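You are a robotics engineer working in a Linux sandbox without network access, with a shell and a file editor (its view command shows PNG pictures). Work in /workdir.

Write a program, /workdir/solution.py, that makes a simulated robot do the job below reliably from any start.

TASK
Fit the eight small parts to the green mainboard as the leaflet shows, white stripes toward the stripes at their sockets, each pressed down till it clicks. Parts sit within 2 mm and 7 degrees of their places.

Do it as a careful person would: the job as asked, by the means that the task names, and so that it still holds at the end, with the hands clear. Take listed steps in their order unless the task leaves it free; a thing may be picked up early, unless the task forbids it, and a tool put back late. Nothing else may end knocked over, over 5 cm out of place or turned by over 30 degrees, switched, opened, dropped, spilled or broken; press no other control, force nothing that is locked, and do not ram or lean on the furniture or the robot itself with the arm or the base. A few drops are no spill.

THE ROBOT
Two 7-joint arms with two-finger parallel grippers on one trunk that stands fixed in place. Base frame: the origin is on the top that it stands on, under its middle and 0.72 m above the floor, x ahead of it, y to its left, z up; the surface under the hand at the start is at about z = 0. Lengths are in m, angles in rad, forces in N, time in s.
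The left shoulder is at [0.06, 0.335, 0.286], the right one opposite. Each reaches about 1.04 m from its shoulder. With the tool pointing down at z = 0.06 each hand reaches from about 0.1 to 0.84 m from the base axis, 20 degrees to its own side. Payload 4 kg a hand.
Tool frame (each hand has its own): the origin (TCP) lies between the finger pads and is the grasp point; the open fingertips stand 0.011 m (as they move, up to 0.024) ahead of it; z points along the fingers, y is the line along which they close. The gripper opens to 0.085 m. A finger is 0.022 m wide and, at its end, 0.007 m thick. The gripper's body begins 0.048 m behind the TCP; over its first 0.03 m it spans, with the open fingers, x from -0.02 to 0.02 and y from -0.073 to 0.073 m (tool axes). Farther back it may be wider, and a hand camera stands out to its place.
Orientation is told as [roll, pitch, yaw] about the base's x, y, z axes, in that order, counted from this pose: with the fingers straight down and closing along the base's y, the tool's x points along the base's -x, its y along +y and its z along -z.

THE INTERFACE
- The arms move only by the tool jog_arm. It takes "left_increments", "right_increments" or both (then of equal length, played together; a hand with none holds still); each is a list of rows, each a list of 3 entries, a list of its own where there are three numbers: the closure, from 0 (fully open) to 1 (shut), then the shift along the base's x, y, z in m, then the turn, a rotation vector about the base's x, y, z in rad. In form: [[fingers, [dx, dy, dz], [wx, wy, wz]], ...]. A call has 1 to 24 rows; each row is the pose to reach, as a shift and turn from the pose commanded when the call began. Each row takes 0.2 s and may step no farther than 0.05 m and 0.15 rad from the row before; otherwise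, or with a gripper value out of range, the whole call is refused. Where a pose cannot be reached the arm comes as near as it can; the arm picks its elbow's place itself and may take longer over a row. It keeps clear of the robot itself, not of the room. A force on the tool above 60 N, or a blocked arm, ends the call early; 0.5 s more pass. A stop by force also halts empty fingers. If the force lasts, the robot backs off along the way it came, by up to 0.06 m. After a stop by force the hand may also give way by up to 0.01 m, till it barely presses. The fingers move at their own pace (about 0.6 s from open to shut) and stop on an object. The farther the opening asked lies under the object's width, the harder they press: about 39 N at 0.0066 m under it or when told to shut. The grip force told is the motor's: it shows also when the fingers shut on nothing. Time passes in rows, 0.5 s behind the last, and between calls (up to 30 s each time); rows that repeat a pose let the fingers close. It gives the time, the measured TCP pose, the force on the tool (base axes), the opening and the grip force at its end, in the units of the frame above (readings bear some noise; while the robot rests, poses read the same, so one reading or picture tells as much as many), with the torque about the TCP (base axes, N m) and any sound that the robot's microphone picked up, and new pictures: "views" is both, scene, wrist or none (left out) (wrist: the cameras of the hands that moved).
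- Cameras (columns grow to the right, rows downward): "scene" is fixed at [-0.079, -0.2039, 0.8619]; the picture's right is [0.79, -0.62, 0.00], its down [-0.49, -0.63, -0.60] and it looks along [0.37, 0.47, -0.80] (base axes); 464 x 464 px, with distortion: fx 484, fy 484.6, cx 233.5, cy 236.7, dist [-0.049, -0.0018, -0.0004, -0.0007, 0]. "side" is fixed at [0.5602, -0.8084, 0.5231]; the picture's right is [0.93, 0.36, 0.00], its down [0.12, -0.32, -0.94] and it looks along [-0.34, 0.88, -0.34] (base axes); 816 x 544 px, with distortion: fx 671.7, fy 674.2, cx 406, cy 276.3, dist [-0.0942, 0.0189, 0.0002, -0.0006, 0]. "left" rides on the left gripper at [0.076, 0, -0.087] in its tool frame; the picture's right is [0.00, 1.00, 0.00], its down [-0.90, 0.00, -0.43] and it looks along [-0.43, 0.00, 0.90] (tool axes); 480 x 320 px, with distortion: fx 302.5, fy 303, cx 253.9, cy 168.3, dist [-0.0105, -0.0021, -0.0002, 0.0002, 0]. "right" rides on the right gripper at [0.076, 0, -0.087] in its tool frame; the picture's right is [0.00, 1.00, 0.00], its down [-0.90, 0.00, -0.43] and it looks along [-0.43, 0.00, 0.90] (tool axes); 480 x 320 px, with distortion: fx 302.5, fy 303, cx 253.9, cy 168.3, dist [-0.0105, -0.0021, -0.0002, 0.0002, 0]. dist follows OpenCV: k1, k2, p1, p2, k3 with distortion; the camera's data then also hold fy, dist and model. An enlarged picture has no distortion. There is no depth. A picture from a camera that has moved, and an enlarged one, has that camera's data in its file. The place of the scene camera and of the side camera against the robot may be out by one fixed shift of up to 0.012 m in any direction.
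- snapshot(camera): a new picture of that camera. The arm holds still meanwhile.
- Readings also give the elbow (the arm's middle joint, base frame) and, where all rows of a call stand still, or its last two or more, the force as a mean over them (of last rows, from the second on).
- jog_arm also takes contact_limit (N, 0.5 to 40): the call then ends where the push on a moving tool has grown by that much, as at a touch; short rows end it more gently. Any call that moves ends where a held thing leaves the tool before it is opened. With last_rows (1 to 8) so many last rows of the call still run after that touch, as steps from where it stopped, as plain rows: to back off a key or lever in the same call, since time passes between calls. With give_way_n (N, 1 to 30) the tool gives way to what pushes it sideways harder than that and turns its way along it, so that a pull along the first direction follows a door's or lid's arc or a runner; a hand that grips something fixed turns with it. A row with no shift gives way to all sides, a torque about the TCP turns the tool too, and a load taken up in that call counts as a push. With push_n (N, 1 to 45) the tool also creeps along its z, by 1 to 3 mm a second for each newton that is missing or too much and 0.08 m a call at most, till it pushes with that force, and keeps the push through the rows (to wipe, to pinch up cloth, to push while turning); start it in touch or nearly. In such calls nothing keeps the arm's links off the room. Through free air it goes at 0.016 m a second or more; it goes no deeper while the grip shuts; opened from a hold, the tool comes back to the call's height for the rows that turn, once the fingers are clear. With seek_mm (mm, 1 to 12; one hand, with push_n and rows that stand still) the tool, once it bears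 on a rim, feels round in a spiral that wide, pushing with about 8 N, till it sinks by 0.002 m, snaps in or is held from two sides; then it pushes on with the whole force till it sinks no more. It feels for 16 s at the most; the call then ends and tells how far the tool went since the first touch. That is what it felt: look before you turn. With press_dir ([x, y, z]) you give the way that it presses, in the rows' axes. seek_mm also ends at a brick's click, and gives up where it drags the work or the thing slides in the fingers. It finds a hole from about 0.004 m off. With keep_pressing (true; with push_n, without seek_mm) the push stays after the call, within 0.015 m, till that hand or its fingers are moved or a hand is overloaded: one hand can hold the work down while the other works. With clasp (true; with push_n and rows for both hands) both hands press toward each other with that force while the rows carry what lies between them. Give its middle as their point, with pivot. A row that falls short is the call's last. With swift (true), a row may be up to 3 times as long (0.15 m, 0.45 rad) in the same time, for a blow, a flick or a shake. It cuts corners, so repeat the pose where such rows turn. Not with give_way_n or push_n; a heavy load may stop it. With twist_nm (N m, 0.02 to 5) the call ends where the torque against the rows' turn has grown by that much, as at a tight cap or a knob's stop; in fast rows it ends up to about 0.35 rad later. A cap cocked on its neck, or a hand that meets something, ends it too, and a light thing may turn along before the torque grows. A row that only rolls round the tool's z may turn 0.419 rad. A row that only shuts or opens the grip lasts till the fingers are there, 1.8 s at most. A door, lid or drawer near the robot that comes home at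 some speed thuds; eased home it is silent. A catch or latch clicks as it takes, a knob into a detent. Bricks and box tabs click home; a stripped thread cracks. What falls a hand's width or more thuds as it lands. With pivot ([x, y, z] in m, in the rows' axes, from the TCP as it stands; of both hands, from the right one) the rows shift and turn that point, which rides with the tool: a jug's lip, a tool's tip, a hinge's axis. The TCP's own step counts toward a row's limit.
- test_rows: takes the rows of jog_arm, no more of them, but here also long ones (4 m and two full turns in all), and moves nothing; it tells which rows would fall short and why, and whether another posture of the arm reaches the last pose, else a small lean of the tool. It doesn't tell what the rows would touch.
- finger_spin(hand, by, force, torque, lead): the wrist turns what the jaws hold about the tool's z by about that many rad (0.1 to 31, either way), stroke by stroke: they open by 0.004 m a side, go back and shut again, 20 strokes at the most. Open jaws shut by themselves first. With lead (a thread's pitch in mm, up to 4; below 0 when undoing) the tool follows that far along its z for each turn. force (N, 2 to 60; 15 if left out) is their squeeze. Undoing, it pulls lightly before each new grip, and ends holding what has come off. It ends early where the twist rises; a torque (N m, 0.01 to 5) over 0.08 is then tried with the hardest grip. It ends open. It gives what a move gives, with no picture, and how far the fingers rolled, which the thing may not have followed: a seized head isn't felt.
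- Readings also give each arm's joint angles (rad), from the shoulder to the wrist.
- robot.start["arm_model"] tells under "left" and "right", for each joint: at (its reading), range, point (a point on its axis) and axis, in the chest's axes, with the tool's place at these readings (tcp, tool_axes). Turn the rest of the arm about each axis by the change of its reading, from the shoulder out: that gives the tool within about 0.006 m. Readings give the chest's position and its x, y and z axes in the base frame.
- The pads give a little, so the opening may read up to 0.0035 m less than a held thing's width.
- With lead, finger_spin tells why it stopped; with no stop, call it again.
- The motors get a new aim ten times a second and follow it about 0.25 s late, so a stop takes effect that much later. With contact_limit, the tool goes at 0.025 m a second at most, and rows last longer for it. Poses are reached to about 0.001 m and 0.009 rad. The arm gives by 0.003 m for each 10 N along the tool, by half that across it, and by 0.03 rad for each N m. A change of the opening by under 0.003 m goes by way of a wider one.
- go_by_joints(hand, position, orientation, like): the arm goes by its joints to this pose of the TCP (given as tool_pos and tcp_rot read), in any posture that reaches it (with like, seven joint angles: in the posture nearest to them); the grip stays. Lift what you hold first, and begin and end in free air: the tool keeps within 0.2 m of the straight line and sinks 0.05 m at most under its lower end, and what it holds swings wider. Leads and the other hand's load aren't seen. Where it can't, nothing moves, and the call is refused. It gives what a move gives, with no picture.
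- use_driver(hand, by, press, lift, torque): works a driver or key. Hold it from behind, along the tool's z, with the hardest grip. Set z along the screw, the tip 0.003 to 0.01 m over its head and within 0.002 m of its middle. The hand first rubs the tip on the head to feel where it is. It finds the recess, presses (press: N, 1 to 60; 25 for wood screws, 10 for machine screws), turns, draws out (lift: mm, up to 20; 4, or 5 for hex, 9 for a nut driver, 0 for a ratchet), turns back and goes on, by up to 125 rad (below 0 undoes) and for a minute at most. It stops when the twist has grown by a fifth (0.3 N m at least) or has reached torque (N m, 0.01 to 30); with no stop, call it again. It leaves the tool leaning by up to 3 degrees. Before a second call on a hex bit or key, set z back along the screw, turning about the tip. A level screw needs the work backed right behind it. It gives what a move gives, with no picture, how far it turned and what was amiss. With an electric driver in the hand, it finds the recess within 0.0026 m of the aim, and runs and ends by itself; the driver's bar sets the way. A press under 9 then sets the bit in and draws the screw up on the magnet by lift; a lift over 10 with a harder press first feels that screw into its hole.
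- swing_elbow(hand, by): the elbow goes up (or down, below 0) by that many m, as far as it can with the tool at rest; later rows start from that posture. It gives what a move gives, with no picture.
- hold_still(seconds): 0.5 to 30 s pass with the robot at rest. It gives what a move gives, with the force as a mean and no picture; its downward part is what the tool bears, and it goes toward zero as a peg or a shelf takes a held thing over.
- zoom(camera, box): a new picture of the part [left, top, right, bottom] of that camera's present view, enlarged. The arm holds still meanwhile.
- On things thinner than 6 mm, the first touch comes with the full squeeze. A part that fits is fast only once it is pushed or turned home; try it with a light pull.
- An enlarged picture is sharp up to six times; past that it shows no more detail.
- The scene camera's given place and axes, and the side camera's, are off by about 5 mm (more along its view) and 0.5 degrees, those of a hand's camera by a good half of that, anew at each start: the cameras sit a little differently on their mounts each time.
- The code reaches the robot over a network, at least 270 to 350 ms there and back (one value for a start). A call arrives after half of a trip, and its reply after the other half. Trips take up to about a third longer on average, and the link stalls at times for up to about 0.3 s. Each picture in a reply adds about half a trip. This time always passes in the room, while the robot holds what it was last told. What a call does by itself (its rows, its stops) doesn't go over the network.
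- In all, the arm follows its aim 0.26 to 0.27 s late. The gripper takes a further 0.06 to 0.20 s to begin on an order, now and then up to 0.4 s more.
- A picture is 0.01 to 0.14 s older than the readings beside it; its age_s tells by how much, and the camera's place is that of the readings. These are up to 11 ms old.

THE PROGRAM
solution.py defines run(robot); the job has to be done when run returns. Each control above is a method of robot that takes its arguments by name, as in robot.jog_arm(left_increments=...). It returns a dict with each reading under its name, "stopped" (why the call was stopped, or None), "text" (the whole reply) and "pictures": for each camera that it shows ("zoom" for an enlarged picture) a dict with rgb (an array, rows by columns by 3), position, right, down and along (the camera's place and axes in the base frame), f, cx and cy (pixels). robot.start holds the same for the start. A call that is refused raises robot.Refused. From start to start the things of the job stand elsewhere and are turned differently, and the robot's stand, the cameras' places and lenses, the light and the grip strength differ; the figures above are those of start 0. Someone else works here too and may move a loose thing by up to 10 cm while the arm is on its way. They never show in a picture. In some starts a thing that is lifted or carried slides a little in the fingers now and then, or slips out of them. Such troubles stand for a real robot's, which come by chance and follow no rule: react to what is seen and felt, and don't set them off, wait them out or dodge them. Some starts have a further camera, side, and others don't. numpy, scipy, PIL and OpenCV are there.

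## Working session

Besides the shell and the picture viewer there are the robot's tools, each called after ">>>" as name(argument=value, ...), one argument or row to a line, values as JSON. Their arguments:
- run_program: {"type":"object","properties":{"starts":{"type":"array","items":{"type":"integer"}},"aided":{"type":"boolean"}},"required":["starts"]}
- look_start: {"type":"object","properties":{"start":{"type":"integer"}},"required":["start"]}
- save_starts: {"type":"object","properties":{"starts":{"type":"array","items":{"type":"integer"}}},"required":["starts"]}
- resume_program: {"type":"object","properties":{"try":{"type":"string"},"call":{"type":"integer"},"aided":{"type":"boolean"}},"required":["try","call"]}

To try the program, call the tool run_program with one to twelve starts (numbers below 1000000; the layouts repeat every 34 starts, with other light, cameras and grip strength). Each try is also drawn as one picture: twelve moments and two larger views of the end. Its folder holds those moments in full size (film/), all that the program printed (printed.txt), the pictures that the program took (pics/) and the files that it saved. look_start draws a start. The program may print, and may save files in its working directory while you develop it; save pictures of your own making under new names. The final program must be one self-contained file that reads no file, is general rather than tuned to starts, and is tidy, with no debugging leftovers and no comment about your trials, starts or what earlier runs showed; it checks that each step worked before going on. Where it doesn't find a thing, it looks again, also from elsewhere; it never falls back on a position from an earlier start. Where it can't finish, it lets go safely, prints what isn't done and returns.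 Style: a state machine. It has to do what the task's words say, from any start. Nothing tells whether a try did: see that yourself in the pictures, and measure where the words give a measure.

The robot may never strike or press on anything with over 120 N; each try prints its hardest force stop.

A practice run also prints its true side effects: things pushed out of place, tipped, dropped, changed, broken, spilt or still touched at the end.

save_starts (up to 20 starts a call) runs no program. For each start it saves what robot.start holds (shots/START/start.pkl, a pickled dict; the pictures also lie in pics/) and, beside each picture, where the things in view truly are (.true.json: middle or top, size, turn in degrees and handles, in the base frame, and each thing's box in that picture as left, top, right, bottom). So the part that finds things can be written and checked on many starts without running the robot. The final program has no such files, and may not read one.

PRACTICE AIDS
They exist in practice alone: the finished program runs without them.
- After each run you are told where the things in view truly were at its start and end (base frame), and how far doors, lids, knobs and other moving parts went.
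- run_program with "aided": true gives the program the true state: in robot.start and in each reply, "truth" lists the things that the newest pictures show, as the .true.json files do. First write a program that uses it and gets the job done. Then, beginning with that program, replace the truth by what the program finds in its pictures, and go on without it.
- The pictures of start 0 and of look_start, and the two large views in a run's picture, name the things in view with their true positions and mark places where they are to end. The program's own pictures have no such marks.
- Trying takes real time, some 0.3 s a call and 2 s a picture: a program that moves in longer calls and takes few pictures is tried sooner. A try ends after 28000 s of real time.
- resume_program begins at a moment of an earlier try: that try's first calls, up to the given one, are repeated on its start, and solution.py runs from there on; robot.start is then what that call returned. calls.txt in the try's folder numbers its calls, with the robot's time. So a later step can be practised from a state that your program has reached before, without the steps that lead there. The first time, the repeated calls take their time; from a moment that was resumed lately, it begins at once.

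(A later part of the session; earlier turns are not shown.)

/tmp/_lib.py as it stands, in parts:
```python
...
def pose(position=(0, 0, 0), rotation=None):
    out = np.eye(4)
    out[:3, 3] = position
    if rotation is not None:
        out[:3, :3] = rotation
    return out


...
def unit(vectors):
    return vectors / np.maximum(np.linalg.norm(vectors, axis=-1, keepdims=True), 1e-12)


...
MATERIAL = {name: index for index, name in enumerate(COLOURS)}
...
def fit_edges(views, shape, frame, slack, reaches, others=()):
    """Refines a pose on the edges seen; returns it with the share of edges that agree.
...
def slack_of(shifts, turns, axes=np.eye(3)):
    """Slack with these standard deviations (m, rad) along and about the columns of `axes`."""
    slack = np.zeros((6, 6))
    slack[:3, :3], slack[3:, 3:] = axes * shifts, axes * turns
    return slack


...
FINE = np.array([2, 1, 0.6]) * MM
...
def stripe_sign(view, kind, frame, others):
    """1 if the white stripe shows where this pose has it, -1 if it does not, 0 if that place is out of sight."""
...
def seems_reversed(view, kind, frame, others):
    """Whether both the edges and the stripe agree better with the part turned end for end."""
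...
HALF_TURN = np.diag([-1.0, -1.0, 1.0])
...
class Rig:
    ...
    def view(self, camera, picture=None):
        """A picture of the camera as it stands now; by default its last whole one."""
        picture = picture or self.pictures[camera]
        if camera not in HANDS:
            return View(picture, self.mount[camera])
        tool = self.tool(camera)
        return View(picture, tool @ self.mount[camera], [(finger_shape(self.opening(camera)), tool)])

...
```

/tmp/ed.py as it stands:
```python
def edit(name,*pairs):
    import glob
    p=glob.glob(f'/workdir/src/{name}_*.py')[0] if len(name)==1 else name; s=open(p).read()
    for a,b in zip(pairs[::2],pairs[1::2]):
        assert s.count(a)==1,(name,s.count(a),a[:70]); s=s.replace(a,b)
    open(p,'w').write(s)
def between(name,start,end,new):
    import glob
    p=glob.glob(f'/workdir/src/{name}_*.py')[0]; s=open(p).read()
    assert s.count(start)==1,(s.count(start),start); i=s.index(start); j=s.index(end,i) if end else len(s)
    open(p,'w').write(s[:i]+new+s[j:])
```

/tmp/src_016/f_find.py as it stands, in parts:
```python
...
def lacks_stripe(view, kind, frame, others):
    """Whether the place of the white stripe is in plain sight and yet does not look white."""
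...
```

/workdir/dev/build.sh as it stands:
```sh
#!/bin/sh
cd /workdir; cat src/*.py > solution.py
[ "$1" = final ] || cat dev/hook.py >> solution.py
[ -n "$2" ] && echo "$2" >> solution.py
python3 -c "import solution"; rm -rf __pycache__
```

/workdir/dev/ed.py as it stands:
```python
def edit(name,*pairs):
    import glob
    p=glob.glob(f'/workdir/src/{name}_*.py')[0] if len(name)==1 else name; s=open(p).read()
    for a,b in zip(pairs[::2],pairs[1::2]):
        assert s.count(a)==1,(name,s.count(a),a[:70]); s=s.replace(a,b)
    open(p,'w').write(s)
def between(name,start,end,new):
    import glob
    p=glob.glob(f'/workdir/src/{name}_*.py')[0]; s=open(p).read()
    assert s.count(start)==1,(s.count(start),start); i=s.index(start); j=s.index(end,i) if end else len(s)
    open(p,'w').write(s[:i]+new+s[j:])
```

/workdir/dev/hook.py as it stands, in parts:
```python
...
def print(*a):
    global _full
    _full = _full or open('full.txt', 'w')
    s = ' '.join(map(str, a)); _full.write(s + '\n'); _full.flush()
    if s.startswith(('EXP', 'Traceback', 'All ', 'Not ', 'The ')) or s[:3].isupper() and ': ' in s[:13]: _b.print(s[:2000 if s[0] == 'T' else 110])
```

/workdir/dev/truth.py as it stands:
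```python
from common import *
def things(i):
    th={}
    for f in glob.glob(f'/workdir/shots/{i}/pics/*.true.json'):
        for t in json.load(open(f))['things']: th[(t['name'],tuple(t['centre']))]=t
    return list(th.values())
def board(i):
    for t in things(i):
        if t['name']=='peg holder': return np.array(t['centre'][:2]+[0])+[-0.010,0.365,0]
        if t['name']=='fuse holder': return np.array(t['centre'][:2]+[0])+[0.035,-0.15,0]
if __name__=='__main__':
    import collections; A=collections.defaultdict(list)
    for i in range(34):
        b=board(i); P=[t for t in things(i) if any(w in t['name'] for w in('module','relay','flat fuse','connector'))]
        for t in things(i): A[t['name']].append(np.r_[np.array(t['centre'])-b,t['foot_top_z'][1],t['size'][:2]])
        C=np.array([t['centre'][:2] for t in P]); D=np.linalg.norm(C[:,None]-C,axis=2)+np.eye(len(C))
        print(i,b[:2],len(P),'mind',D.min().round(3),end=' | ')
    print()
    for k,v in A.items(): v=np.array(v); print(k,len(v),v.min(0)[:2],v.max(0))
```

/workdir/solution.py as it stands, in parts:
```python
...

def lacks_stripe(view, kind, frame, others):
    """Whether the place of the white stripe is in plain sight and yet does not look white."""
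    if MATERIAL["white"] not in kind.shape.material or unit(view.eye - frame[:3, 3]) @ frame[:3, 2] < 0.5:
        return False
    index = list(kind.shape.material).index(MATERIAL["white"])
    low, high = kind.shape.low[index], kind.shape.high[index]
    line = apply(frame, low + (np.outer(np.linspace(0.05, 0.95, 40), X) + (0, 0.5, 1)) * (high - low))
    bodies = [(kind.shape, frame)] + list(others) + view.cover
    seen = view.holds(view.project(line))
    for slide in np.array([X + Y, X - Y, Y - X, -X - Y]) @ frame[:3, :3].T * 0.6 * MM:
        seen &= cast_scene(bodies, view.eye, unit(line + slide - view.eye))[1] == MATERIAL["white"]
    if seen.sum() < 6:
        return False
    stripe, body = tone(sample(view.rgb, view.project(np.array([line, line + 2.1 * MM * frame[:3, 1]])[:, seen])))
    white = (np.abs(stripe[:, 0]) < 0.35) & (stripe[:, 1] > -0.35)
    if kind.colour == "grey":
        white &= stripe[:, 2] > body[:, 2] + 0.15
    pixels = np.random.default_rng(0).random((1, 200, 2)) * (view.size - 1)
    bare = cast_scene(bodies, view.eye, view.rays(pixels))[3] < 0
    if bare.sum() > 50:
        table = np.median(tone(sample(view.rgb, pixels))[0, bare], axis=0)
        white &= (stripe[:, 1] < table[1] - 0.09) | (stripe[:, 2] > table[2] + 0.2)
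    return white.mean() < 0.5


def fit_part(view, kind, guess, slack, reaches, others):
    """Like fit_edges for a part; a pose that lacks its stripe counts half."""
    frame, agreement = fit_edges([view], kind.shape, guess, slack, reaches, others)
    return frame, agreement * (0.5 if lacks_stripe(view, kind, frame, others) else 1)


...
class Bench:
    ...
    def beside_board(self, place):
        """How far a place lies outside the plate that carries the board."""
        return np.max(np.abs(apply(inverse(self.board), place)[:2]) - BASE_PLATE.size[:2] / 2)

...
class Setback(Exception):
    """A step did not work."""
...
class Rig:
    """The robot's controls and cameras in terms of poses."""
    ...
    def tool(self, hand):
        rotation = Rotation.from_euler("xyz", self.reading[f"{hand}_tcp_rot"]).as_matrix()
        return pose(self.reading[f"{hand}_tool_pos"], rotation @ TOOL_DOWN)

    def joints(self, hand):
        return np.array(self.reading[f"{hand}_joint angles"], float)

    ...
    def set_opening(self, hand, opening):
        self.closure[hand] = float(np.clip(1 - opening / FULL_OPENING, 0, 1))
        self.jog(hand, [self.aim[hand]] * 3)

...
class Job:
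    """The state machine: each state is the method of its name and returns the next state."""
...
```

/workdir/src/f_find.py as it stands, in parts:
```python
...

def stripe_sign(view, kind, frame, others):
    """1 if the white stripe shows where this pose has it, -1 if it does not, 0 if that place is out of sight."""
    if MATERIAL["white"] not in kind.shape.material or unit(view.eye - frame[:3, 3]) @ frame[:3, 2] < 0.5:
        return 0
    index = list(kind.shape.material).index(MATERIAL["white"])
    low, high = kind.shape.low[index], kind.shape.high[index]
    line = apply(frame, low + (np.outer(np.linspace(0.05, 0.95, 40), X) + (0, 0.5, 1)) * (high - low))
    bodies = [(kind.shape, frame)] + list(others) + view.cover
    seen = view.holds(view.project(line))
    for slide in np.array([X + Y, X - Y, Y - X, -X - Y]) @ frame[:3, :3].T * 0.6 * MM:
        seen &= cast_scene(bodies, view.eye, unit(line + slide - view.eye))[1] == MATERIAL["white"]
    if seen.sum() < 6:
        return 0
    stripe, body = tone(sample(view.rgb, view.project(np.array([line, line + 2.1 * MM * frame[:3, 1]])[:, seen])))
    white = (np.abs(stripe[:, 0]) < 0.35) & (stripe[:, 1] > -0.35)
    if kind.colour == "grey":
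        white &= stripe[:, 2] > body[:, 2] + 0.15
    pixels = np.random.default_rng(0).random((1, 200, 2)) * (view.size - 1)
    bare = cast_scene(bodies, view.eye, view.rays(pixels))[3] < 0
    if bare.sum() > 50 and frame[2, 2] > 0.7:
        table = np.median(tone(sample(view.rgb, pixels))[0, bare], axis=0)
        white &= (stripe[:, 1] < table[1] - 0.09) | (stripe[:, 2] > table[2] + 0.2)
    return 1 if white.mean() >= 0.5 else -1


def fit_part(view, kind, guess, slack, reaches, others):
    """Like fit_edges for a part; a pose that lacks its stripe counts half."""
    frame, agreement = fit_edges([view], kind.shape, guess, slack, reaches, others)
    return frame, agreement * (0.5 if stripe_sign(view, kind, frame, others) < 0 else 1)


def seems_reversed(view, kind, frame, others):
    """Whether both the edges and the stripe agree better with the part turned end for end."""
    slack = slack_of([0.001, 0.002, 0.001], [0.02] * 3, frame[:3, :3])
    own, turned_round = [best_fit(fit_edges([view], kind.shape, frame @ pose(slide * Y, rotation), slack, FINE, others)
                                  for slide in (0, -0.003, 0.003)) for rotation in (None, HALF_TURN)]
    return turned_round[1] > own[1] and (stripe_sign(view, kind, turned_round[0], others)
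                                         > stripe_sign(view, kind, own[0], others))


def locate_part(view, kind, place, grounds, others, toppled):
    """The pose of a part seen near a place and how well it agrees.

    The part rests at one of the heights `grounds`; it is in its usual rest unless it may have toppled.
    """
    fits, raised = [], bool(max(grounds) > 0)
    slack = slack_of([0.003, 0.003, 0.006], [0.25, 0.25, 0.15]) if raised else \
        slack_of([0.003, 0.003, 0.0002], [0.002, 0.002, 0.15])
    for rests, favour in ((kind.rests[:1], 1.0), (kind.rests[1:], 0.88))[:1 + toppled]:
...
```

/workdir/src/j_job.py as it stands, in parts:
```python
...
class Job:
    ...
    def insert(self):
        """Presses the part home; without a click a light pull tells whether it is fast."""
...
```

```bash
cd /workdir && export OMP_NUM_THREADS=1 OPENBLAS_NUM_THREADS=1; python3 - <<'E'
import sys; sys.path.insert(0,'dev')
from ed import *
edit('f','''def stripe_sign(view, kind, frame, others):
    """1 if the white stripe shows where this pose has it, -1 if it does not, 0 if that place is out of sight."""
    if MATERIAL["white"] not in kind.shape.material or unit(view.eye - frame[:3, 3]) @ frame[:3, 2] < 0.5:
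        return 0
''','''def lacks_stripe(view, kind, frame, others):
    """Whether the place of the white stripe is in plain sight and yet does not look white."""
    if MATERIAL["white"] not in kind.shape.material or unit(view.eye - frame[:3, 3]) @ frame[:3, 2] < 0.5:
        return False
''','''    if seen.sum() < 6:
        return 0
''','''    if seen.sum() < 6:
        return False
''','    return 1 if white.mean() >= 0.5 else -1','    return white.mean() < 0.5',
'(0.5 if stripe_sign(view, kind, frame, others) < 0 else 1)','(0.5 if lacks_stripe(view, kind, frame, others) else 1)')
between('f','def seems_reversed','def locate_part','''def seems_reversed(view, kind, frame, others):
    """Whether the picture agrees clearly better with the part turned end for end."""
    slack = slack_of([0.001, 0.002, 0.001], [0.02] * 3, frame[:3, :3])
    own, turned_round = [max(fit_edges([view], kind.shape, frame @ pose(slide * Y, rotation), slack, FINE, others)[1]
                             for slide in (0, -0.003, 0.003)) for rotation in (None, HALF_TURN)]
    return turned_round > 1.13 * own


''')
E
(timeout 575 python3 dev/plan0.py $(seq 0 2 33) > /tmp/p0.out 2>&1 &); timeout 570 python3 dev/plan0.py $(seq 1 2 33) > /tmp/p1.out 2>&1; sleep 5; cat /tmp/p0.out /tmp/p1.out | sed 's/\[[ 0-9.]*\]://' | cut -c1-260
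```

```text
0 [2104, 1720] dri:lx10/10=1.6 dri:lx10/10=1.2 dri:ry30/30=3.2r2 pro:lx30/30=2.5r2 rel:lx10/10=0.6 fla:lx3/3=7.7S fla:lx47/40=4.6r2r2 mot:rx0/0=1.2r2 pow:rx0/0=0.2 25s
2 r2[2033, 1189] dri:lx20/20=1.7r2 dri:lx20/20=1.0 dri:rx0/0=1.9r2r2 pro:lx40/40=2.9r2r2 rel:lx20/20=0.8 fla:lx47/40=5.2 mot:lx30/30=1.4 pow:ry10/10=1.7r2r2 26s
4 r2[2320, 1525] dri:rx10/10=1.7r2 dri:lx0/0=2.1r2r2 dri:lx10/10=1.3 pro:rx0/0=1.3r2r2 rel:rx10/10=0.5 fla:lx47/40=5.3r2r2 mot:lx20/20=1.0 pow:lx20/20=1.0 14s
6 [2205, 1759] dri:lx10/10=1.6 dri:ly20/20=2.4 dri:ly10/10=3.5 pro:lx30/30=1.4 rel:ly10/10=0.6 fla:rx7/7=9.3Sr2 fla:rx57/30=4.3r2 mot:rx0/0=0.4r2 pow:rx0/0=0.2 16s
8 r2[2182, 1759] dri:rx0/0=1.4r2 dri:rx10/10=0.5 dri:rx20/20=1.5 pro:ly40/40=4.9r2r2 rel:lx10/10=0.5 fla:lx23/23=9.2S fla:lx47/40=4.6r2r2 mot:rx0/0=1.2r2 pow:rx0/0=0.3 18s
10 [2028, 2184] dri:lx0/0=1.0r2 dri:rx0/0=1.3r2 dri:ry0/0=1.2 pro:rx0/0=0.2 rel:lx0/0=1.0r2 fla:lx57/30=4.3r2r2 mot:ly0/0=0.4 pow:rx0/0=1.5r2 14s
12 [2020, 1883] dri:rx0/0=1.2r2 dri:rx0/0=0.3 dri:ry20/20=1.9 pro:rx0/0=0.3 rel:ry10/10=0.7r2 fla:rx4/4=7.7S fla:rx56/50=7.2r2r3 mot:rx0/0=0.3 pow:ry20/20=1.2 22s
14 [2139, 1759] dri:rx0/0=1.2r2 dri:rx20/20=0.9 dri:rx10/10=1.4 pro:ly40/40=4.0r2r2 rel:ly10/10=0.7 fla:rx3/3=8.6Sr2 fla:rx47/40=4.5r2 mot:rx10/10=0.8 pow:rx0/0=0.2 18s
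Traceback (most recent call last):
  File "/workdir/dev/plan0.py", line 32, in <module>
    out+=f" {k.name[:3]}:{m.hand[0]}{'xyz'[m.grip.family[0]]}{ti(p.frame)}/{ti(m.goal)}={m.cost:.1f}{'S' if m.socket is None else ''}"
                                     ~~~~~^^^^^^^^^^^^^^^^^^
IndexError: string index out of range
1 [2428, 1587] dri:lx10/10=1.3 dri:lx10/10=0.5 dri:lx30/30=2.5r2r2 pro:lx10/10=1.2 rel:lx0/0=0.4 fla:lx47/40=4.9r2r3 mot:rx0/0=1.2r2 pow:rx0/0=0.4r2 30s
3 [2182, 1759] dri:rx0/0=1.2r2 dri:rx0/0=0.3 dri:lx10/10=1.8r2 pro:rx0/0=1.3r2 rel:rx0/0=0.1 mot:rx0/0=0.6 pow:rx0/0=0.2 17s
5 [2048, 2204] dri:rx0/0=1.2r2 dri:rx0/0=0.3 dri:rx20/20=1.1 pro:rx10/10=0.5 rel:rx0/0=0.2 fla:rx47/40=4.3 mot:ly10/10=2.5r2r2 pow:ry0/0=1.2r2 13s
7 [2020, 1883] dri:rx0/0=1.1r2 dri:rx0/0=0.2 dri:rx10/10=0.6 pro:lx20/20=3.7r2 rel:lx10/10=0.6 fla:lx23/23=9.9Sr2 fla:rx47/40=5.2r2r2 mot:rx10/10=0.8 pow:rx0/0=0.2 22s
9 r2[1745, 643] dri:rx0/0=1.6r2 dri:ry20/20=1.7 dri:lx30/30=2.1r2r2 pro:lx40/40=2.1 rel:rx30/30=3.3r2r2 fla:lx3/3=9.1Sr2r2 fla:lx47/40=4.4r2 mot:lx40/40=1.9 pow:rx10/10=1.7r2 53s
11 [2048, 2204] dri:rx0/0=1.2r2 dri:rx10/10=0.8 dri:rx20/20=1.0 pro:rx0/0=0.4 rel:rx20/20=0.9 fla:rx3/3=8.9S fla:rx47/40=4.7r2r2 mot:rx0/0=0.2 pow:rx0/0=0.3 17s
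13 [2056, 1189] dri:lx20/20=1.8r2 dri:lx20/20=1.0 dri:ly20/20=2.7 pro:lx20/20=2.1 rel:lx20/20=0.9 fla:lx3/3=8.0S fla:lx47/40=4.8r2 mot:rx0/0=1.4r2r2 pow:ry30/30=1.8 17s
15 r2[2428, 1587] dri:lx10/10=1.4r2 dri:lx0/0=0.9 dri:lx20/20=1.7 pro:lx20/20=1.2 rel:lx0/0=0.6 fla:lx17/17=8.9S fla:lx47/40=4.5 mot:lx20/20=1.0 pow:rx10/10=1.7r2r2 14s
17 [2104, 1720] dri:rx10/10=1.5r2 dri:ry20/20=1.6 dri:ry10/10=1.9 pro:rx0/0=0.4r2 rel:ry0/0=0.4 fla:rx57/30=4.2 mot:rx0/0=0.2 pow:ry30/30=1.7 19s
19 r2[2033, 1189] dri:rx0/0=1.3r2 dri:lx20/20=1.8r2r2 dri:ly50/50=4.2r3 pro:ly50/50=3.8r2 rel:ry10/10=1.6r2r2r2 fla:lx3/3=9.8Sr2r2 fla:lx47/40=4.6r2 mot:rx0/0=1.5r2r2 pow:rx0/0=0.5r2r2 26s
21 r2r2[1993, 2157] dri:rx0/0=1.2r2 dri:rx0/0=0.2 dri:rx20/20=1.2 pro:rx0/0=0.4 rel:lx10/10=1.6r2r2 fla:lx3/3=7.4S fla:lx47/40=4.3r2 mot:lx0/0=0.3 pow:lx0/0=0.3 18s
23 [1722, 643] dri:lx30/30=2.1r2 dri:lx20/20=1.7 dri:ry20/20=3.2r2 pro:lx10/10=6.1Sr2r2 pro:lx40/40=1.8 rel:lx30/30=1.4 fla:lx47/40=4.8r3r3 mot:rx10/10=2.0r2r2 pow:ly60/60=4.6r2r2r2 52s
25 [2048, 2204] dri:rx0/0=1.2r2 dri:rx10/10=0.7r2 dri:ry0/0=0.8 pro:rx0/0=0.3 rel:ry0/0=0.4 fla:lx57/30=5.3r2 mot:rx0/0=1.3r2 pow:rx10/10=0.9 18s
27 [1722, 643] dri:rx0/0=1.6r2 dri:lx20/20=2.4r2 dri:ly50/50=4.4r2 pro:lx30/30=2.0 rel:lx30/30=1.2 fla:lx47/40=5.0 mot:rx10/10=1.7r2 pow:rx20/20=1.9 29s
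29 [2115, 1720] dri:rx10/10=1.5r2 dri:rx20/20=0.9r2 dri:lx40/40=5.4Sr2r2 dri:lx10/10=1.0 pro:lx30/30=1.5r2r2 rel:ly10/10=0.7 fla:lx13/13=8.9S fla:lx47/40=4.6r2r2 mot:rx0/0=1.2r2 pow:rx0/0=0.2 23s
31 r2[2411, 1562] dri:lx10/10=1.4r2 dri:lx0/0=0.8 dri:rx10/10=1.7r2r2 pro:ly20/20=4.0r2r2 rel:rx10/10=1.7r2r2r2 fla:lx3/3=9.6Sr2r2 fla:lx47/40=4.6r2r2 mot:ly10/10=1.6 pow:lx20/20=0.9 22s
33 [2550, 138] dri:lx0/0=1.0 dri:lx10/10=0.6 dri:lx0/0=1.2 pro:lx10/10=0.6 rel:ly30/30=1.8 fla:lx47/40=4.4r2 mot:lx30/30=3.4 pow:lx20/20=4.5S pow:ly30/30=1.4 30s
```

```bash
cd /workdir && export OMP_NUM_THREADS=1 OPENBLAS_NUM_THREADS=1; sed -i "s/{'xyz'\[m.grip.family\[0\]\]}/{'xyz'[m.grip.family[0]] if m.grip.width else '~'}/" dev/plan0.py; (timeout 400 python3 dev/plan0.py 16 18 20 22 24 > /tmp/p0.out 2>&1 &); timeout 400 python3 dev/plan0.py 26 28 30 32 > /tmp/p1.out 2>&1; sleep 45; cat /tmp/p0.out /tmp/p1.out | sed 's/\[[ 0-9.]*\]://' | cut -c1-260; grep -n "plan_transfer.*fuse" runs/011_start16/printed.txt | cut -c1-200; python3 - <<'E'
import sys; sys.path.insert(0,'dev')
from truth import *
print([ (t['centre'],t['yaw']) for t in things(16) if t['name']=='flat fuse'], board(16))
E
```

```text
16 [1722, 643] dri:lx20/20=2.6r2 dri:ly30/30=2.9 dri:ly40/40=4.4 pro:ly30/30=4.2r2 rel:rx0/0=1.4r2 fla:l~40/40=2.4Sr2r2 fla:lx23/23=9.7S fla:lx47/40=4.6r2 mot:rx10/10=1.9r2 pow:rx10/10=0.9 39s
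18 [2182, 1759] dri:rx0/0=1.1r2 dri:rx10/10=0.4 dri:ry30/30=3.4r2 pro:ly40/40=4.1r2r2 rel:lx10/10=0.6 fla:rx3/3=8.7Sr2 fla:rx57/30=4.3r2 mot:rx0/0=0.5r2 pow:ry20/20=2.5r2 17s
20 [2550, 138] dri:lx0/0=1.0 dri:lx10/10=1.1 dri:ly20/20=1.7 pro:lx10/10=0.5 rel:ly30/30=1.4 fla:lx47/40=4.3 mot:ly20/20=1.0 pow:lx30/30=1.6r2 12s
22 r2[2095, 2197] dri:lx0/0=1.0 dri:rx0/0=1.2r2 dri:rx0/0=0.2 pro:rx0/0=0.3 rel:rx0/0=0.3 fla:r~32/32=1.7S fla:r~17/17=0.6S fla:rx3/3=7.2S fla:rx57/30=4.2r2 mot:rx0/0=0.7 pow:lx0/0=1.0r2 22s
24 r2[1634, 643] dri:lx30/30=2.1r2 dri:lx30/30=1.4r2r2 dri:ly50/50=4.1 pro:lx40/40=2.6 rel:rx0/0=1.5r2r2 fla:lx47/40=5.7r2r2 mot:rx10/10=1.9r2r2 pow:rx10/10=0.9r2r2 24s
26 [2182, 1759] dri:rx0/0=1.2r2 dri:rx0/0=0.3 dri:lx20/20=1.8r2 pro:lx40/40=2.7 rel:lx10/10=0.6 fla:lx3/3=7.7S fla:lx47/40=4.6r2 mot:rx0/0=1.3r2 pow:rx0/0=0.2 27s
28 [2160, 1759] dri:rx0/0=1.1r2 dri:rx10/10=0.6 dri:rx30/30=1.4r2 pro:rx10/10=2.1 rel:ry0/0=0.4 fla:lx47/40=6.6r2 mot:rx0/0=1.2r2 pow:rx0/0=0.3 21s
30 [1643, 1234] dri:rx0/0=1.2r2 dri:rx10/10=0.6 dri:ly40/40=4.2r2r2 pro:rx30/30=3.1r2r2 rel:rx0/0=0.2 fla:lx17/17=9.8Sr2r2 fla:lx47/40=4.5 mot:ry10/10=1.6r2 pow:rx0/0=0.4r2 20s
32 [2182, 1759] dri:rx0/0=1.1r2 dri:rx0/0=0.2 dri:ry10/10=1.4 pro:rx20/20=1.3r2 rel:rx0/0=0.3 fla:rx47/40=4.3 mot:rx0/0=0.3 pow:rx0/0=0.2 18s
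200:    plan_transfer [12.1s] flat fuse left socket None cost 11.3 (0, 230, 1) tilt 43/43 tip [ 0.   4.7 24.1] goal [139.8 604.9   1.7] yaw -90.1 tilt 87.2
219:    plan_transfer [0.2s] flat fuse left socket 5 cost 4.5 (0, 320, 1) tilt 47/40 tip [ 0.   6.  10.2] goal [176.8 371.8  19.6] yaw -90.1 tilt 0.2
[([0.067, 0.442, 0.002], -25.0)] [0.205 0.355 0.   ]
```

```bash
cd /workdir && export OMP_NUM_THREADS=1 OPENBLAS_NUM_THREADS=1; dev/build.sh dev; rm -rf /tmp/src_017; cp -r src /tmp/src_017
```

```text
(no output)
```

>>> run_program(
  starts=[47,55,59,50],
)

```text
start 47: the program ran to its end; ended at 626 s after 240 calls; force stops 0; side effects: none; picture: runs/017_start47/film.png
truly, at the start (base frame, m): driver module middle [0.294, 0.619, 0.012], turned -142.0 degrees; driver module middle [0.347, 0.455, 0.012], turned 109.0 degrees; driver module middle [0.236, 0.539, 0.012], turned -111.0 degrees; processor module middle [0.41, 0.392, 0.01], turned -93.0 degrees; plug-in relay middle [0.412, 0.165, 0.017], turned 3.0 degrees; flat fuse middle [0.445, 0.508, 0.002], turned -144.0 degrees; motor connector middle [0.386, 0.242, 0.011], turned -161.0 degrees; power connector middle [0.392, 0.341, 0.011], turned -47.0 degrees; thumb nut middle [0.305, -0.034, 0.022], turned -90.0 degrees; thumb nut middle [0.305, -0.086, 0.022], turned -90.0 degrees; ring roller middle [0.251, -0.022, 0.019], turned -90.0 degrees; ring roller middle [0.251, -0.06, 0.019], turned -90.0 degrees; peg holder middle [0.265, -0.06, 0.008], turned -90.0 degrees; ring roller middle [0.213, -0.022, 0.019], turned -90.0 degrees; ring roller middle [0.251, -0.098, 0.019], turned -90.0 degrees; ring roller middle [0.213, -0.06, 0.019], turned -90.0 degrees
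truly, at the end (base frame, m): driver module middle [0.281, 0.361, 0.031], turned -90.0 degrees; driver module middle [0.281, 0.285, 0.031], turned -90.0 degrees; driver module middle [0.281, 0.323, 0.031], turned -90.0 degrees; processor module middle [0.232, 0.359, 0.03], turned -89.0 degrees; plug-in relay middle [0.28, 0.245, 0.036], turned -90.0 degrees; flat fuse middle [0.227, 0.322, 0.03], turned -90.0 degrees; motor connector middle [0.225, 0.283, 0.03], turned -90.0 degrees; power connector middle [0.225, 0.245, 0.03], turned -90.0 degrees
GRASP: the fingers did not close on the driver module as planned
REACH: the driver module is no longer where it was
All eight parts are fitted.

start 55: the program ran to its end; ended at 656 s after 247 calls; force stops 0; side effects: none; picture: runs/017_start55/film.png
truly, at the start (base frame, m): driver module middle [0.215, 0.232, 0.012], turned -39.0 degrees; driver module middle [0.111, 0.091, 0.012], turned 38.0 degrees; driver module middle [0.215, -0.136, 0.012], turned 103.0 degrees; processor module middle [0.258, 0.283, 0.01], turned -175.0 degrees; plug-in relay middle [0.026, -0.197, 0.017], turned 12.0 degrees; flat fuse middle [0.331, 0.065, 0.002], turned 164.0 degrees; motor connector middle [0.212, -0.104, 0.011], turned -176.0 degrees; power connector middle [0.338, -0.107, 0.011], turned -144.0 degrees; mainboard leaflet middle [0.48, 0.146, 0.133], turned -87.0 degrees; reducer leaflet middle [0.529, -0.475, 0.133], turned -90.0 degrees; thumb nut middle [0.255, -0.284, 0.022], turned -90.0 degrees; thumb nut middle [0.255, -0.336, 0.022], turned -90.0 degrees; ring roller middle [0.201, -0.31, 0.019], turned -90.0 degrees; ring roller middle [0.201, -0.272, 0.019], turned -90.0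 degrees; peg holder middle [0.215, -0.31, 0.008], turned -90.0 degrees; ring roller middle [0.201, -0.348, 0.019], turned -90.0 degrees
truly, at the end (base frame, m): driver module middle [0.231, 0.111, 0.031], turned -90.0 degrees; driver module middle [0.231, 0.073, 0.031], turned -91.0 degrees; driver module middle [0.231, 0.035, 0.031], turned -91.0 degrees; processor module middle [0.182, 0.109, 0.03], turned -90.0 degrees; plug-in relay middle [0.231, -0.005, 0.037], turned -90.0 degrees; flat fuse middle [0.177, 0.072, 0.029], turned -90.0 degrees; motor connector middle [0.175, 0.033, 0.03], turned -90.0 degrees; power connector middle [0.175, -0.005, 0.03], turned -90.0 degrees
All eight parts are fitted.

start 59: the program ran to its end; ended at 661 s after 235 calls; force stops 0; side effects: none; picture: runs/017_start59/film.png
truly, at the start (base frame, m): driver module middle [0.227, 0.249, 0.012], turned 173.0 degrees; driver module middle [0.175, 0.318, 0.012], turned -150.0 degrees; driver module middle [0.094, 0.071, 0.012], turned 36.0 degrees; processor module middle [0.336, 0.154, 0.01], turned -32.0 degrees; plug-in relay middle [0.122, -0.008, 0.017], turned 143.0 degrees; flat fuse middle [0.225, 0.302, 0.002], turned 156.0 degrees; motor connector middle [0.247, 0.2, 0.011], turned 93.0 degrees; power connector middle [0.273, -0.169, 0.011], turned 159.0 degrees; mainboard leaflet middle [0.501, 0.044, 0.133], turned -92.0 degrees; fuse holder middle [0.17, 0.205, 0.007], turned -90.0 degrees
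truly, at the end (base frame, m): driver module middle [0.231, 0.111, 0.031], turned -90.0 degrees; driver module middle [0.231, 0.073, 0.031], turned -90.0 degrees; driver module middle [0.231, 0.035, 0.031], turned -90.0 degrees; processor module middle [0.182, 0.109, 0.03], turned -90.0 degrees; plug-in relay middle [0.23, -0.005, 0.036], turned -90.0 degrees; flat fuse middle [0.177, 0.072, 0.03], turned -90.0 degrees; motor connector middle [0.175, 0.033, 0.03], turned -90.0 degrees; power connector middle [0.175, -0.005, 0.03], turned -91.0 degrees
All eight parts are fitted.

start 50: the program ran to its end; ended at 762 s after 258 calls; force stops 0; side effects: none; picture: runs/017_start50/film.png
truly, at the start (base frame, m): driver module middle [0.314, 0.374, 0.012], turned 50.0 degrees; driver module middle [0.297, 0.613, 0.012], turned 16.0 degrees; driver module middle [0.182, 0.579, 0.012], turned 169.0 degrees; processor module middle [0.116, 0.669, 0.01], turned 20.0 degrees; plug-in relay middle [0.348, 0.267, 0.017], turned 141.0 degrees; flat fuse middle [0.067, 0.442, 0.002], turned -25.0 degrees; motor connector middle [0.248, 0.137, 0.011], turned -145.0 degrees; power connector middle [0.306, 0.318, 0.011], turned 71.0 degrees; thumb nut middle [0.255, 0.016, 0.022], turned -90.0 degrees; thumb nut middle [0.255, -0.036, 0.022], turned -90.0 degrees; ring roller middle [0.201, 0.028, 0.019], turned -90.0 degrees; ring roller middle [0.201, -0.01, 0.019], turned -90.0 degrees; peg holder middle [0.215, -0.01, 0.008], turned -90.0 degrees; ring roller middle [0.201, -0.048, 0.019], turned -90.0 degrees; ring roller middle [0.163, 0.028, 0.019], turned -90.0 degrees; reducer leaflet middle [0.529, -0.175, 0.133], turned -90.0 degrees
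truly, at the end (base frame, m): driver module middle [0.231, 0.335, 0.031], turned -90.0 degrees; driver module middle [0.231, 0.411, 0.031], turned -90.0 degrees; driver module middle [0.231, 0.373, 0.031], turned -90.0 degrees; processor module middle [0.182, 0.409, 0.03], turned -90.0 degrees; plug-in relay middle [0.23, 0.295, 0.036], turned -90.0 degrees; flat fuse middle [0.177, 0.372, 0.03], turned -90.0 degrees; motor connector middle [0.175, 0.333, 0.03], turned -90.0 degrees; power connector middle [0.175, 0.295, 0.03], turned -89.0 degrees
All eight parts are fitted.
```

```bash
cd /workdir && export OMP_NUM_THREADS=1 OPENBLAS_NUM_THREADS=1; grep -v "spots \[" runs/017_start47/full.txt | grep -B8 -A16 "GRASP: " | cut -c1-200; cat > dev/exp_drop.py <<'E'


# ======== practice only: lets parts fall on the way
_carry = Job.carry
_dropped = set(); _rng = None
def _carry_drop(self):
    global _rng
    rig, hand, move = self.rig, self.hand, self.move
    _rng = _rng or np.random.default_rng(int(abs(self.bench.board[0, 3]) * 1e7) + _SALT)
    key = len(self.bench.seated)
    if key in _dropped: return _carry(self)
    _dropped.add(key)
    if _rng.random() > _P[move.part.kind.name[:3]]: return _carry(self)
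    share = 0 if _rng.random() < 0.3 else _rng.uniform(0.1, 1)
    follow = Rig.follow
    def part_way(r, h, path):
        nodes = [r.joints(h)] + list(path); x = share * (len(nodes) - 1); n = min(int(x), len(nodes) - 2)
        if share: follow(r, h, nodes[1:n + 1] + [nodes[n] + (x - n) * (nodes[n + 1] - nodes[n])])
        print(f"EXP drop {move.part.kind.name} share {share:.2f} at {(r.tool(h)[:3,3]*1000).round()} over board {self.bench.beside_board(r.tool(h)[:3,3]) < 0}")
        r.set_opening(h, move.grip.width + 0.01); r.set_opening(h, 0)
        raise Setback("induced drop")
    Rig.follow = part_way
    try: return _carry(self)
    finally: Rig.follow = follow
Job.carry = _carry_drop
E
cat > dev/stress.sh <<'E'
#!/bin/sh
cd /workdir; cat src/*.py dev/hook.py dev/exp_drop.py > solution.py
echo "_SALT = ${1:-0}; _P = dict(dri=0.25, pro=0.5, rel=0.5, fla=0.5, mot=0.5, pow=0.5); $2" >> solution.py
python3 -c "import solution"; rm -rf __pycache__
E
chmod +x dev/stress.sh; dev/stress.sh 0
```

```text
CHECK t235.1 cpu69
    seated? #28 [0.1 0.  0.5] [-0.014  0.002  0.003] a 0.75
CHOOSE t235.1 cpu69
    plan_transfer [0.7s] driver module left socket 2 cost 2.7 (1, 20, -1) tilt 20/20 tip [-4.5  1.6 15.1] goal [281.2 285.   19.4] yaw -89.9 tilt 0.2
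REACH t235.1 cpu70
    locate_part [2.0s] #29 driver module at [348. 456.  12.] [0.0] -> c [347.3 455.4  11.5] -0. ] yaw 108.7 tilt 0.0 a 0.69
    locate_part [1.1s] #31 relay at [412. 165.  17.] [0.0] -> c [412.3 163.7  16.5]   -0. ] yaw 6.7 tilt 0.0 a 0.49
GRASP t241.2 cpu74
GRASP: the fingers did not close on the driver module as planned
RECOVER t254.5 cpu74
CHOOSE t258.7 cpu74
    plan_transfer [1.0s] driver module left socket 2 cost 2.7 (1, 30, -1) tilt 30/30 tip [-3.8  1.6 16.1] goal [281.2 285.   19.4] yaw -89.9 tilt 0.2
REACH t258.7 cpu75
    locate_part [1.4s] #32 driver module at [347. 455.  12.] [0.0] -> c None  a 0.00
    locate_part [1.4s] #34 relay at [412. 164.  17.] [0.0] -> c [411.  163.3  16.5] -0. ] yaw -86.0 tilt 0.0 a 0.49
    locate_part [2.1s] #35 driver module at [217. 229.  12.] [0.018000000000000002, 0.026] -> c None  a 0.00
REACH: the driver module is no longer where it was
RECOVER t263.0 cpu80
CHOOSE t263.0 cpu80
SURVEY t263.0 cpu80
    locate_part [1.7s] #37 driver module at [419. 423.  12.] [0.0] -> c [418.  425.6  11.6]  0. ] yaw 149.4 tilt 0.0 a 0.67
CHOOSE t282.0 cpu83
    plan_transfer [0.6s] driver module left socket 2 cost 1.4 (0, 350, 1) tilt 10/10 tip [ 0.  -2.1 13.4] goal [281.2 285.   19.4] yaw -89.9 tilt 0.2
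REACH t282.0 cpu84
    locate_part [1.6s] #38 driver module at [418. 426.  12.] [0.0] -> c [418.  426.   11.6]   0.] yaw 149.4 tilt 0.0 a 0.67
```

>>> run_program(
  starts=[27,29,30,32,5,8],
)

```text
start 27: the program ran to its end; ended at 1883 s after 614 calls; force stops 0; side effects: none; picture: runs/018_start27/film.png
truly, at the start (base frame, m): driver module middle [0.107, 0.65, 0.012], turned 35.0 degrees; driver module middle [0.336, 0.521, 0.012], turned -126.0 degrees; driver module middle [0.325, 0.315, 0.012], turned -64.0 degrees; processor module middle [0.251, 0.526, 0.01], turned -68.0 degrees; plug-in relay middle [0.287, 0.369, 0.017], turned -25.0 degrees; flat fuse middle [0.335, 0.479, 0.002], turned 0.0 degrees; motor connector middle [0.223, 0.197, 0.011], turned -44.0 degrees; power connector middle [0.244, 0.088, 0.011], turned -136.0 degrees; mainboard leaflet middle [0.498, 0.451, 0.133], turned -88.0 degrees; thumb nut middle [0.255, 0.016, 0.022], turned -90.0 degrees; thumb nut middle [0.255, -0.036, 0.022], turned -90.0 degrees; reducer leaflet middle [0.529, -0.175, 0.133], turned -90.0 degrees; ring roller middle [0.201, 0.028, 0.019], turned -90.0 degrees; ring roller middle [0.201, -0.01, 0.019], turned -90.0 degrees; ring roller middle [0.201, -0.048, 0.019], turned -90.0 degrees; peg holder middle [0.215, -0.01, 0.008], turned -90.0 degrees
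truly, at the end (base frame, m): driver module middle [0.231, 0.335, 0.031], turned -90.0 degrees; driver module middle [0.231, 0.411, 0.031], turned -90.0 degrees; driver module middle [0.294, 0.331, 0.011], turned 12.0 degrees; processor module middle [0.251, 0.526, 0.01], turned -68.0 degrees; plug-in relay middle [0.287, 0.369, 0.017], turned -24.0 degrees; flat fuse middle [0.335, 0.479, 0.002], turned 0.0 degrees; motor connector middle [0.223, 0.197, 0.011], turned -44.0 degrees; power connector middle [0.244, 0.088, 0.011], turned -136.0 degrees
EXP drop driver module share 0.83 at [269. 365. 129.] over board False
CARRY: induced drop
ALIGN: the hand was stopped on its way to the socket
CARRY: a move was stopped: stopped (right hand): the held thing left the tool; the commanded pose is now the m
REACH: the driver module is no longer where it was
REACH: the driver module is no longer where it was
SURVEY: there is no free route
REACH: the driver module is no longer where it was
SURVEY: there is no free route
REACH: the driver module is no longer where it was
SURVEY: there is no free route
REACH: the driver module is no longer where it was
SURVEY: there is no free route
REACH: the driver module is no longer where it was
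REACH: the driver module is no longer where it was
Not fitted: driver module, processor module, relay, flat fuse, motor connector, power connector

start 29: the program ran to its end; ended at 981 s after 353 calls; force stops 0; side effects: none; picture: runs/018_start29/film.png
truly, at the start (base frame, m): driver module middle [0.137, 0.289, 0.012], turned 46.0 degrees; driver module middle [0.121, 0.407, 0.012], turned 120.0 degrees; driver module middle [0.302, 0.352, 0.012], turned 15.0 degrees; processor module middle [0.426, 0.423, 0.01], turned -57.0 degrees; plug-in relay middle [0.372, 0.354, 0.017], turned 43.0 degrees; flat fuse middle [0.252, 0.48, 0.002], turned -61.0 degrees; motor connector middle [0.38, 0.251, 0.011], turned -94.0 degrees; power connector middle [0.142, 0.157, 0.011], turned 84.0 degrees; mainboard leaflet middle [0.527, 0.152, 0.133], turned -92.0 degrees; thumb nut middle [0.305, -0.134, 0.022], turned -90.0 degrees; ring roller middle [0.251, -0.122, 0.019], turned -90.0 degrees; thumb nut middle [0.305, -0.186, 0.022], turned -90.0 degrees; ring roller middle [0.213, -0.122, 0.019], turned -90.0 degrees; ring roller middle [0.251, -0.16, 0.019], turned -90.0 degrees; peg holder middle [0.265, -0.16, 0.008], turned -90.0 degrees; ring roller middle [0.213, -0.16, 0.019], turned -90.0 degrees
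truly, at the end (base frame, m): driver module middle [0.281, 0.185, 0.031], turned -90.0 degrees; driver module middle [0.281, 0.223, 0.031], turned -90.0 degrees; driver module middle [0.281, 0.261, 0.031], turned -90.0 degrees; processor module middle [0.232, 0.259, 0.03], turned -90.0 degrees; plug-in relay middle [0.28, 0.145, 0.036], turned -90.0 degrees; flat fuse middle [0.216, 0.111, 0.008], turned -95.0 degrees; motor connector middle [0.38, 0.251, 0.011], turned -94.0 degrees; power connector middle [0.142, 0.157, 0.011], turned 84.0 degrees
EXP drop processor module share 0.25 at [394. 399. 129.] over board False
CARRY: induced drop
INSERT: the flat fuse has left its place in the fingers
CARRY: a move was stopped: stopped (right hand): the held thing left the tool; the commanded pose is now the m
CHOOSE: no way was found to take the flat fuse
CHOOSE: no way was found to take the flat fuse
CHOOSE: no way was found to take the flat fuse
CHOOSE: no way was found to take the flat fuse
CHOOSE: no way was found to take the flat fuse
CHOOSE: no way was found to take the flat fuse
CHOOSE: no way was found to take the flat fuse
CHOOSE: no way was found to take the flat fuse
CHOOSE: no way was found to take the flat fuse
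CHOOSE: no way was found to take the flat fuse
CHOOSE: no way was found to take the flat fuse
Not fitted: flat fuse, motor connector, power connector

start 30: the program ran to its end; ended at 1102 s after 394 calls; force stops 0; side effects: none; picture: runs/018_start30/film.png
truly, at the start (base frame, m): driver module middle [0.317, 0.35, 0.012], turned 136.0 degrees; driver module middle [0.285, 0.468, 0.012], turned 78.0 degrees; driver module middle [0.288, 0.174, 0.012], turned 45.0 degrees; processor module middle [0.046, 0.235, 0.01], turned -107.0 degrees; plug-in relay middle [0.367, 0.235, 0.017], turned -83.0 degrees; flat fuse middle [0.254, 0.513, 0.002], turned 180.0 degrees; motor connector middle [0.237, 0.063, 0.011], turned -156.0 degrees; power connector middle [0.309, 0.283, 0.011], turned 100.0 degrees; mainboard leaflet middle [0.505, 0.337, 0.133], turned -88.0 degrees; thumb nut middle [0.255, -0.084, 0.022], turned -90.0 degrees; thumb nut middle [0.255, -0.136, 0.022], turned -90.0 degrees; ring roller middle [0.201, -0.072, 0.019], turned -90.0 degrees; fuse holder middle [0.17, 0.405, 0.007], turned -90.0 degrees; ring roller middle [0.201, -0.11, 0.019], turned -90.0 degrees; ring roller middle [0.163, -0.072, 0.019], turned -90.0 degrees; peg holder middle [0.215, -0.11, 0.008], turned -90.0 degrees
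truly, at the end (base frame, m): driver module middle [0.231, 0.273, 0.031], turned -90.0 degrees; driver module middle [0.231, 0.311, 0.031], turned -90.0 degrees; driver module middle [0.231, 0.235, 0.031], turned -90.0 degrees; processor module middle [0.182, 0.309, 0.03], turned -89.0 degrees; plug-in relay middle [0.23, 0.195, 0.036], turned -90.0 degrees; flat fuse middle [0.177, 0.272, 0.03], turned 90.0 degrees; motor connector middle [0.175, 0.233, 0.03], turned -89.0 degrees; power connector middle [0.175, 0.195, 0.03], turned -89.0 degrees
GRASP: the fingers did not close on the driver module as planned
REACH: the driver module is no longer where it was
EXP drop driver module share 0.00 at [326.  96. 114.] over board False
CARRY: induced drop
EXP drop processor module share 0.89 at [200. 305. 124.] over board True
CARRY: induced drop
EXP drop flat fuse share 0.21 at [312. 443. 100.] over board False
CARRY: induced drop
All eight parts are fitted.

start 32: the program ran to its end; ended at 955 s after 329 calls; force stops 0; side effects: none; picture: runs/018_start32/film.png
truly, at the start (base frame, m): driver module middle [0.294, 0.381, 0.012], turned -81.0 degrees; driver module middle [0.402, 0.161, 0.012], turned 172.0 degrees; driver module middle [0.378, 0.227, 0.012], turned -84.0 degrees; processor module middle [0.087, 0.233, 0.01], turned 165.0 degrees; plug-in relay middle [0.245, 0.002, 0.017], turned 74.0 degrees; flat fuse middle [0.39, 0.402, 0.002], turned 9.0 degrees; motor connector middle [0.168, 0.063, 0.011], turned -57.0 degrees; power connector middle [0.404, 0.059, 0.011], turned -134.0 degrees; mainboard leaflet middle [0.554, 0.193, 0.133], turned -96.0 degrees; thumb nut middle [0.305, -0.134, 0.022], turned -90.0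 degrees; ring roller middle [0.251, -0.122, 0.019], turned -90.0 degrees; ring roller middle [0.213, -0.122, 0.019], turned -90.0 degrees; thumb nut middle [0.305, -0.186, 0.022], turned -90.0 degrees; ring roller middle [0.251, -0.16, 0.019], turned -90.0 degrees; fuse holder middle [0.22, 0.355, 0.007], turned -90.0 degrees; peg holder middle [0.265, -0.16, 0.008], turned -90.0 degrees
truly, at the end (base frame, m): driver module middle [0.281, 0.185, 0.031], turned -90.0 degrees; driver module middle [0.281, 0.223, 0.031], turned -90.0 degrees; driver module middle [0.281, 0.261, 0.031], turned -90.0 degrees; processor module middle [0.232, 0.259, 0.03], turned -90.0 degrees; plug-in relay middle [0.28, 0.145, 0.036], turned -90.0 degrees; flat fuse middle [0.227, 0.222, 0.029], turned -90.0 degrees; motor connector middle [0.225, 0.183, 0.03], turned -91.0 degrees; power connector middle [0.225, 0.145, 0.03], turned -91.0 degrees
EXP drop processor module share 0.90 at [258. 245. 130.] over board True
CARRY: induced drop
EXP drop relay share 0.00 at [245.   3. 112.] over board False
CARRY: induced drop
EXP drop motor connector share 0.23 at [181.  92. 118.] over board False
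CARRY: induced drop
EXP drop power connector share 0.29 at [356.  92. 120.] over board False
CARRY: induced drop
All eight parts are fitted.

start 5: the program ran to its end; ended at 1069 s after 330 calls; force stops 0; side effects: none; picture: runs/018_start5/film.png
truly, at the start (base frame, m): driver module middle [0.232, 0.23, 0.012], turned 63.0 degrees; driver module middle [0.076, 0.128, 0.012], turned 89.0 degrees; driver module middle [0.171, 0.322, 0.012], turned 74.0 degrees; processor module middle [0.028, 0.186, 0.01], turned -146.0 degrees; plug-in relay middle [0.321, 0.168, 0.017], turned 10.0 degrees; flat fuse middle [0.224, 0.355, 0.002], turned 51.0 degrees; motor connector middle [0.073, -0.059, 0.011], turned 139.0 degrees; power connector middle [0.071, 0.072, 0.011], turned -100.0 degrees; mainboard leaflet middle [0.515, -0.002, 0.133], turned -89.0 degrees; fuse holder middle [0.17, 0.205, 0.007], turned -90.0 degrees
truly, at the end (base frame, m): driver module middle [0.231, 0.111, 0.031], turned -90.0 degrees; driver module middle [0.231, 0.073, 0.031], turned -90.0 degrees; driver module middle [0.202, -0.095, 0.011], turned -135.0 degrees; processor module middle [0.028, 0.186, 0.01], turned -146.0 degrees; plug-in relay middle [0.321, 0.168, 0.017], turned 10.0 degrees; flat fuse middle [0.224, 0.355, 0.002], turned 51.0 degrees; motor connector middle [0.073, -0.059, 0.011], turned 139.0 degrees; power connector middle [0.071, 0.072, 0.011], turned -100.0 degrees
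EXP drop driver module share 0.50 at [210. 172. 110.] over board False
CARRY: induced drop
CARRY: a move was stopped: stopped (left hand): the held thing left the tool; the commanded pose is now the me
CARRY: a move was stopped: stopped (left hand): the held thing left the tool; the commanded pose is now the me
REACH: the driver module is no longer where it was
SURVEY: no driver module was found
SURVEY: no driver module was found
REACH: the driver module is no longer where it was
REACH: the driver module is no longer where it was
REACH: the driver module is no longer where it was
Not fitted: driver module, processor module, relay, flat fuse, motor connector, power connector

start 8: the program ran to its end; ended at 1836 s after 591 calls; force stops 0; side effects: none; picture: runs/018_start8/film.png
truly, at the start (base frame, m): driver module middle [0.27, 0.371, 0.012], turned -142.0 degrees; driver module middle [0.152, 0.204, 0.012], turned -78.0 degrees; driver module middle [0.313, 0.446, 0.012], turned -32.0 degrees; processor module middle [0.332, 0.49, 0.01], turned 87.0 degrees; plug-in relay middle [0.387, 0.192, 0.017], turned 146.0 degrees; flat fuse middle [0.197, 0.517, 0.002], turned -78.0 degrees; motor connector middle [0.158, 0.085, 0.011], turned -127.0 degrees; power connector middle [0.335, 0.228, 0.011], turned 130.0 degrees; mainboard leaflet middle [0.54, 0.144, 0.133], turned -94.0 degrees; thumb nut middle [0.305, -0.134, 0.022], turned -90.0 degrees; ring roller middle [0.251, -0.122, 0.019], turned -90.0 degrees; ring roller middle [0.213, -0.122, 0.019], turned -90.0 degrees; thumb nut middle [0.305, -0.186, 0.022], turned -90.0 degrees; ring roller middle [0.251, -0.16, 0.019], turned -90.0 degrees; peg holder middle [0.265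, -0.16, 0.008], turned -90.0 degrees; ring roller middle [0.213, -0.16, 0.019], turned -90.0 degrees
truly, at the end (base frame, m): driver module middle [0.281, 0.261, 0.031], turned -90.0 degrees; driver module middle [0.281, 0.185, 0.031], turned -90.0 degrees; driver module middle [0.281, 0.223, 0.031], turned -90.0 degrees; processor module middle [0.232, 0.259, 0.03], turned -90.0 degrees; plug-in relay middle [0.28, 0.145, 0.036], turned -90.0 degrees; flat fuse middle [0.227, 0.222, 0.029], turned -90.0 degrees; motor connector middle [0.225, 0.183, 0.03], turned -91.0 degrees; power connector middle [0.225, 0.145, 0.03], turned -90.0 degrees
EXP drop processor module share 0.00 at [336. 538. 101.] over board False
CARRY: induced drop
CARRY: a move was stopped: stopped (left hand): the held thing left the tool; the commanded pose is now the me
EXP drop relay share 0.80 at [308. 155. 127.] over board True
CARRY: induced drop
REACH: the relay is no longer where it was
CARRY: a move was stopped: stopped (left hand): the held thing left the tool; the commanded pose is now the me
REACH: the relay is no longer where it was
ALIGN: the hand was stopped on its way to the socket
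RECOVER: the held part does not come free
CHOOSE: no way was found to take the relay
LIFT: the relay did not come up with the hand
CARRY: a move was stopped: stopped (right hand): the held thing left the tool; the commanded pose is now the m
All eight parts are fitted.
```

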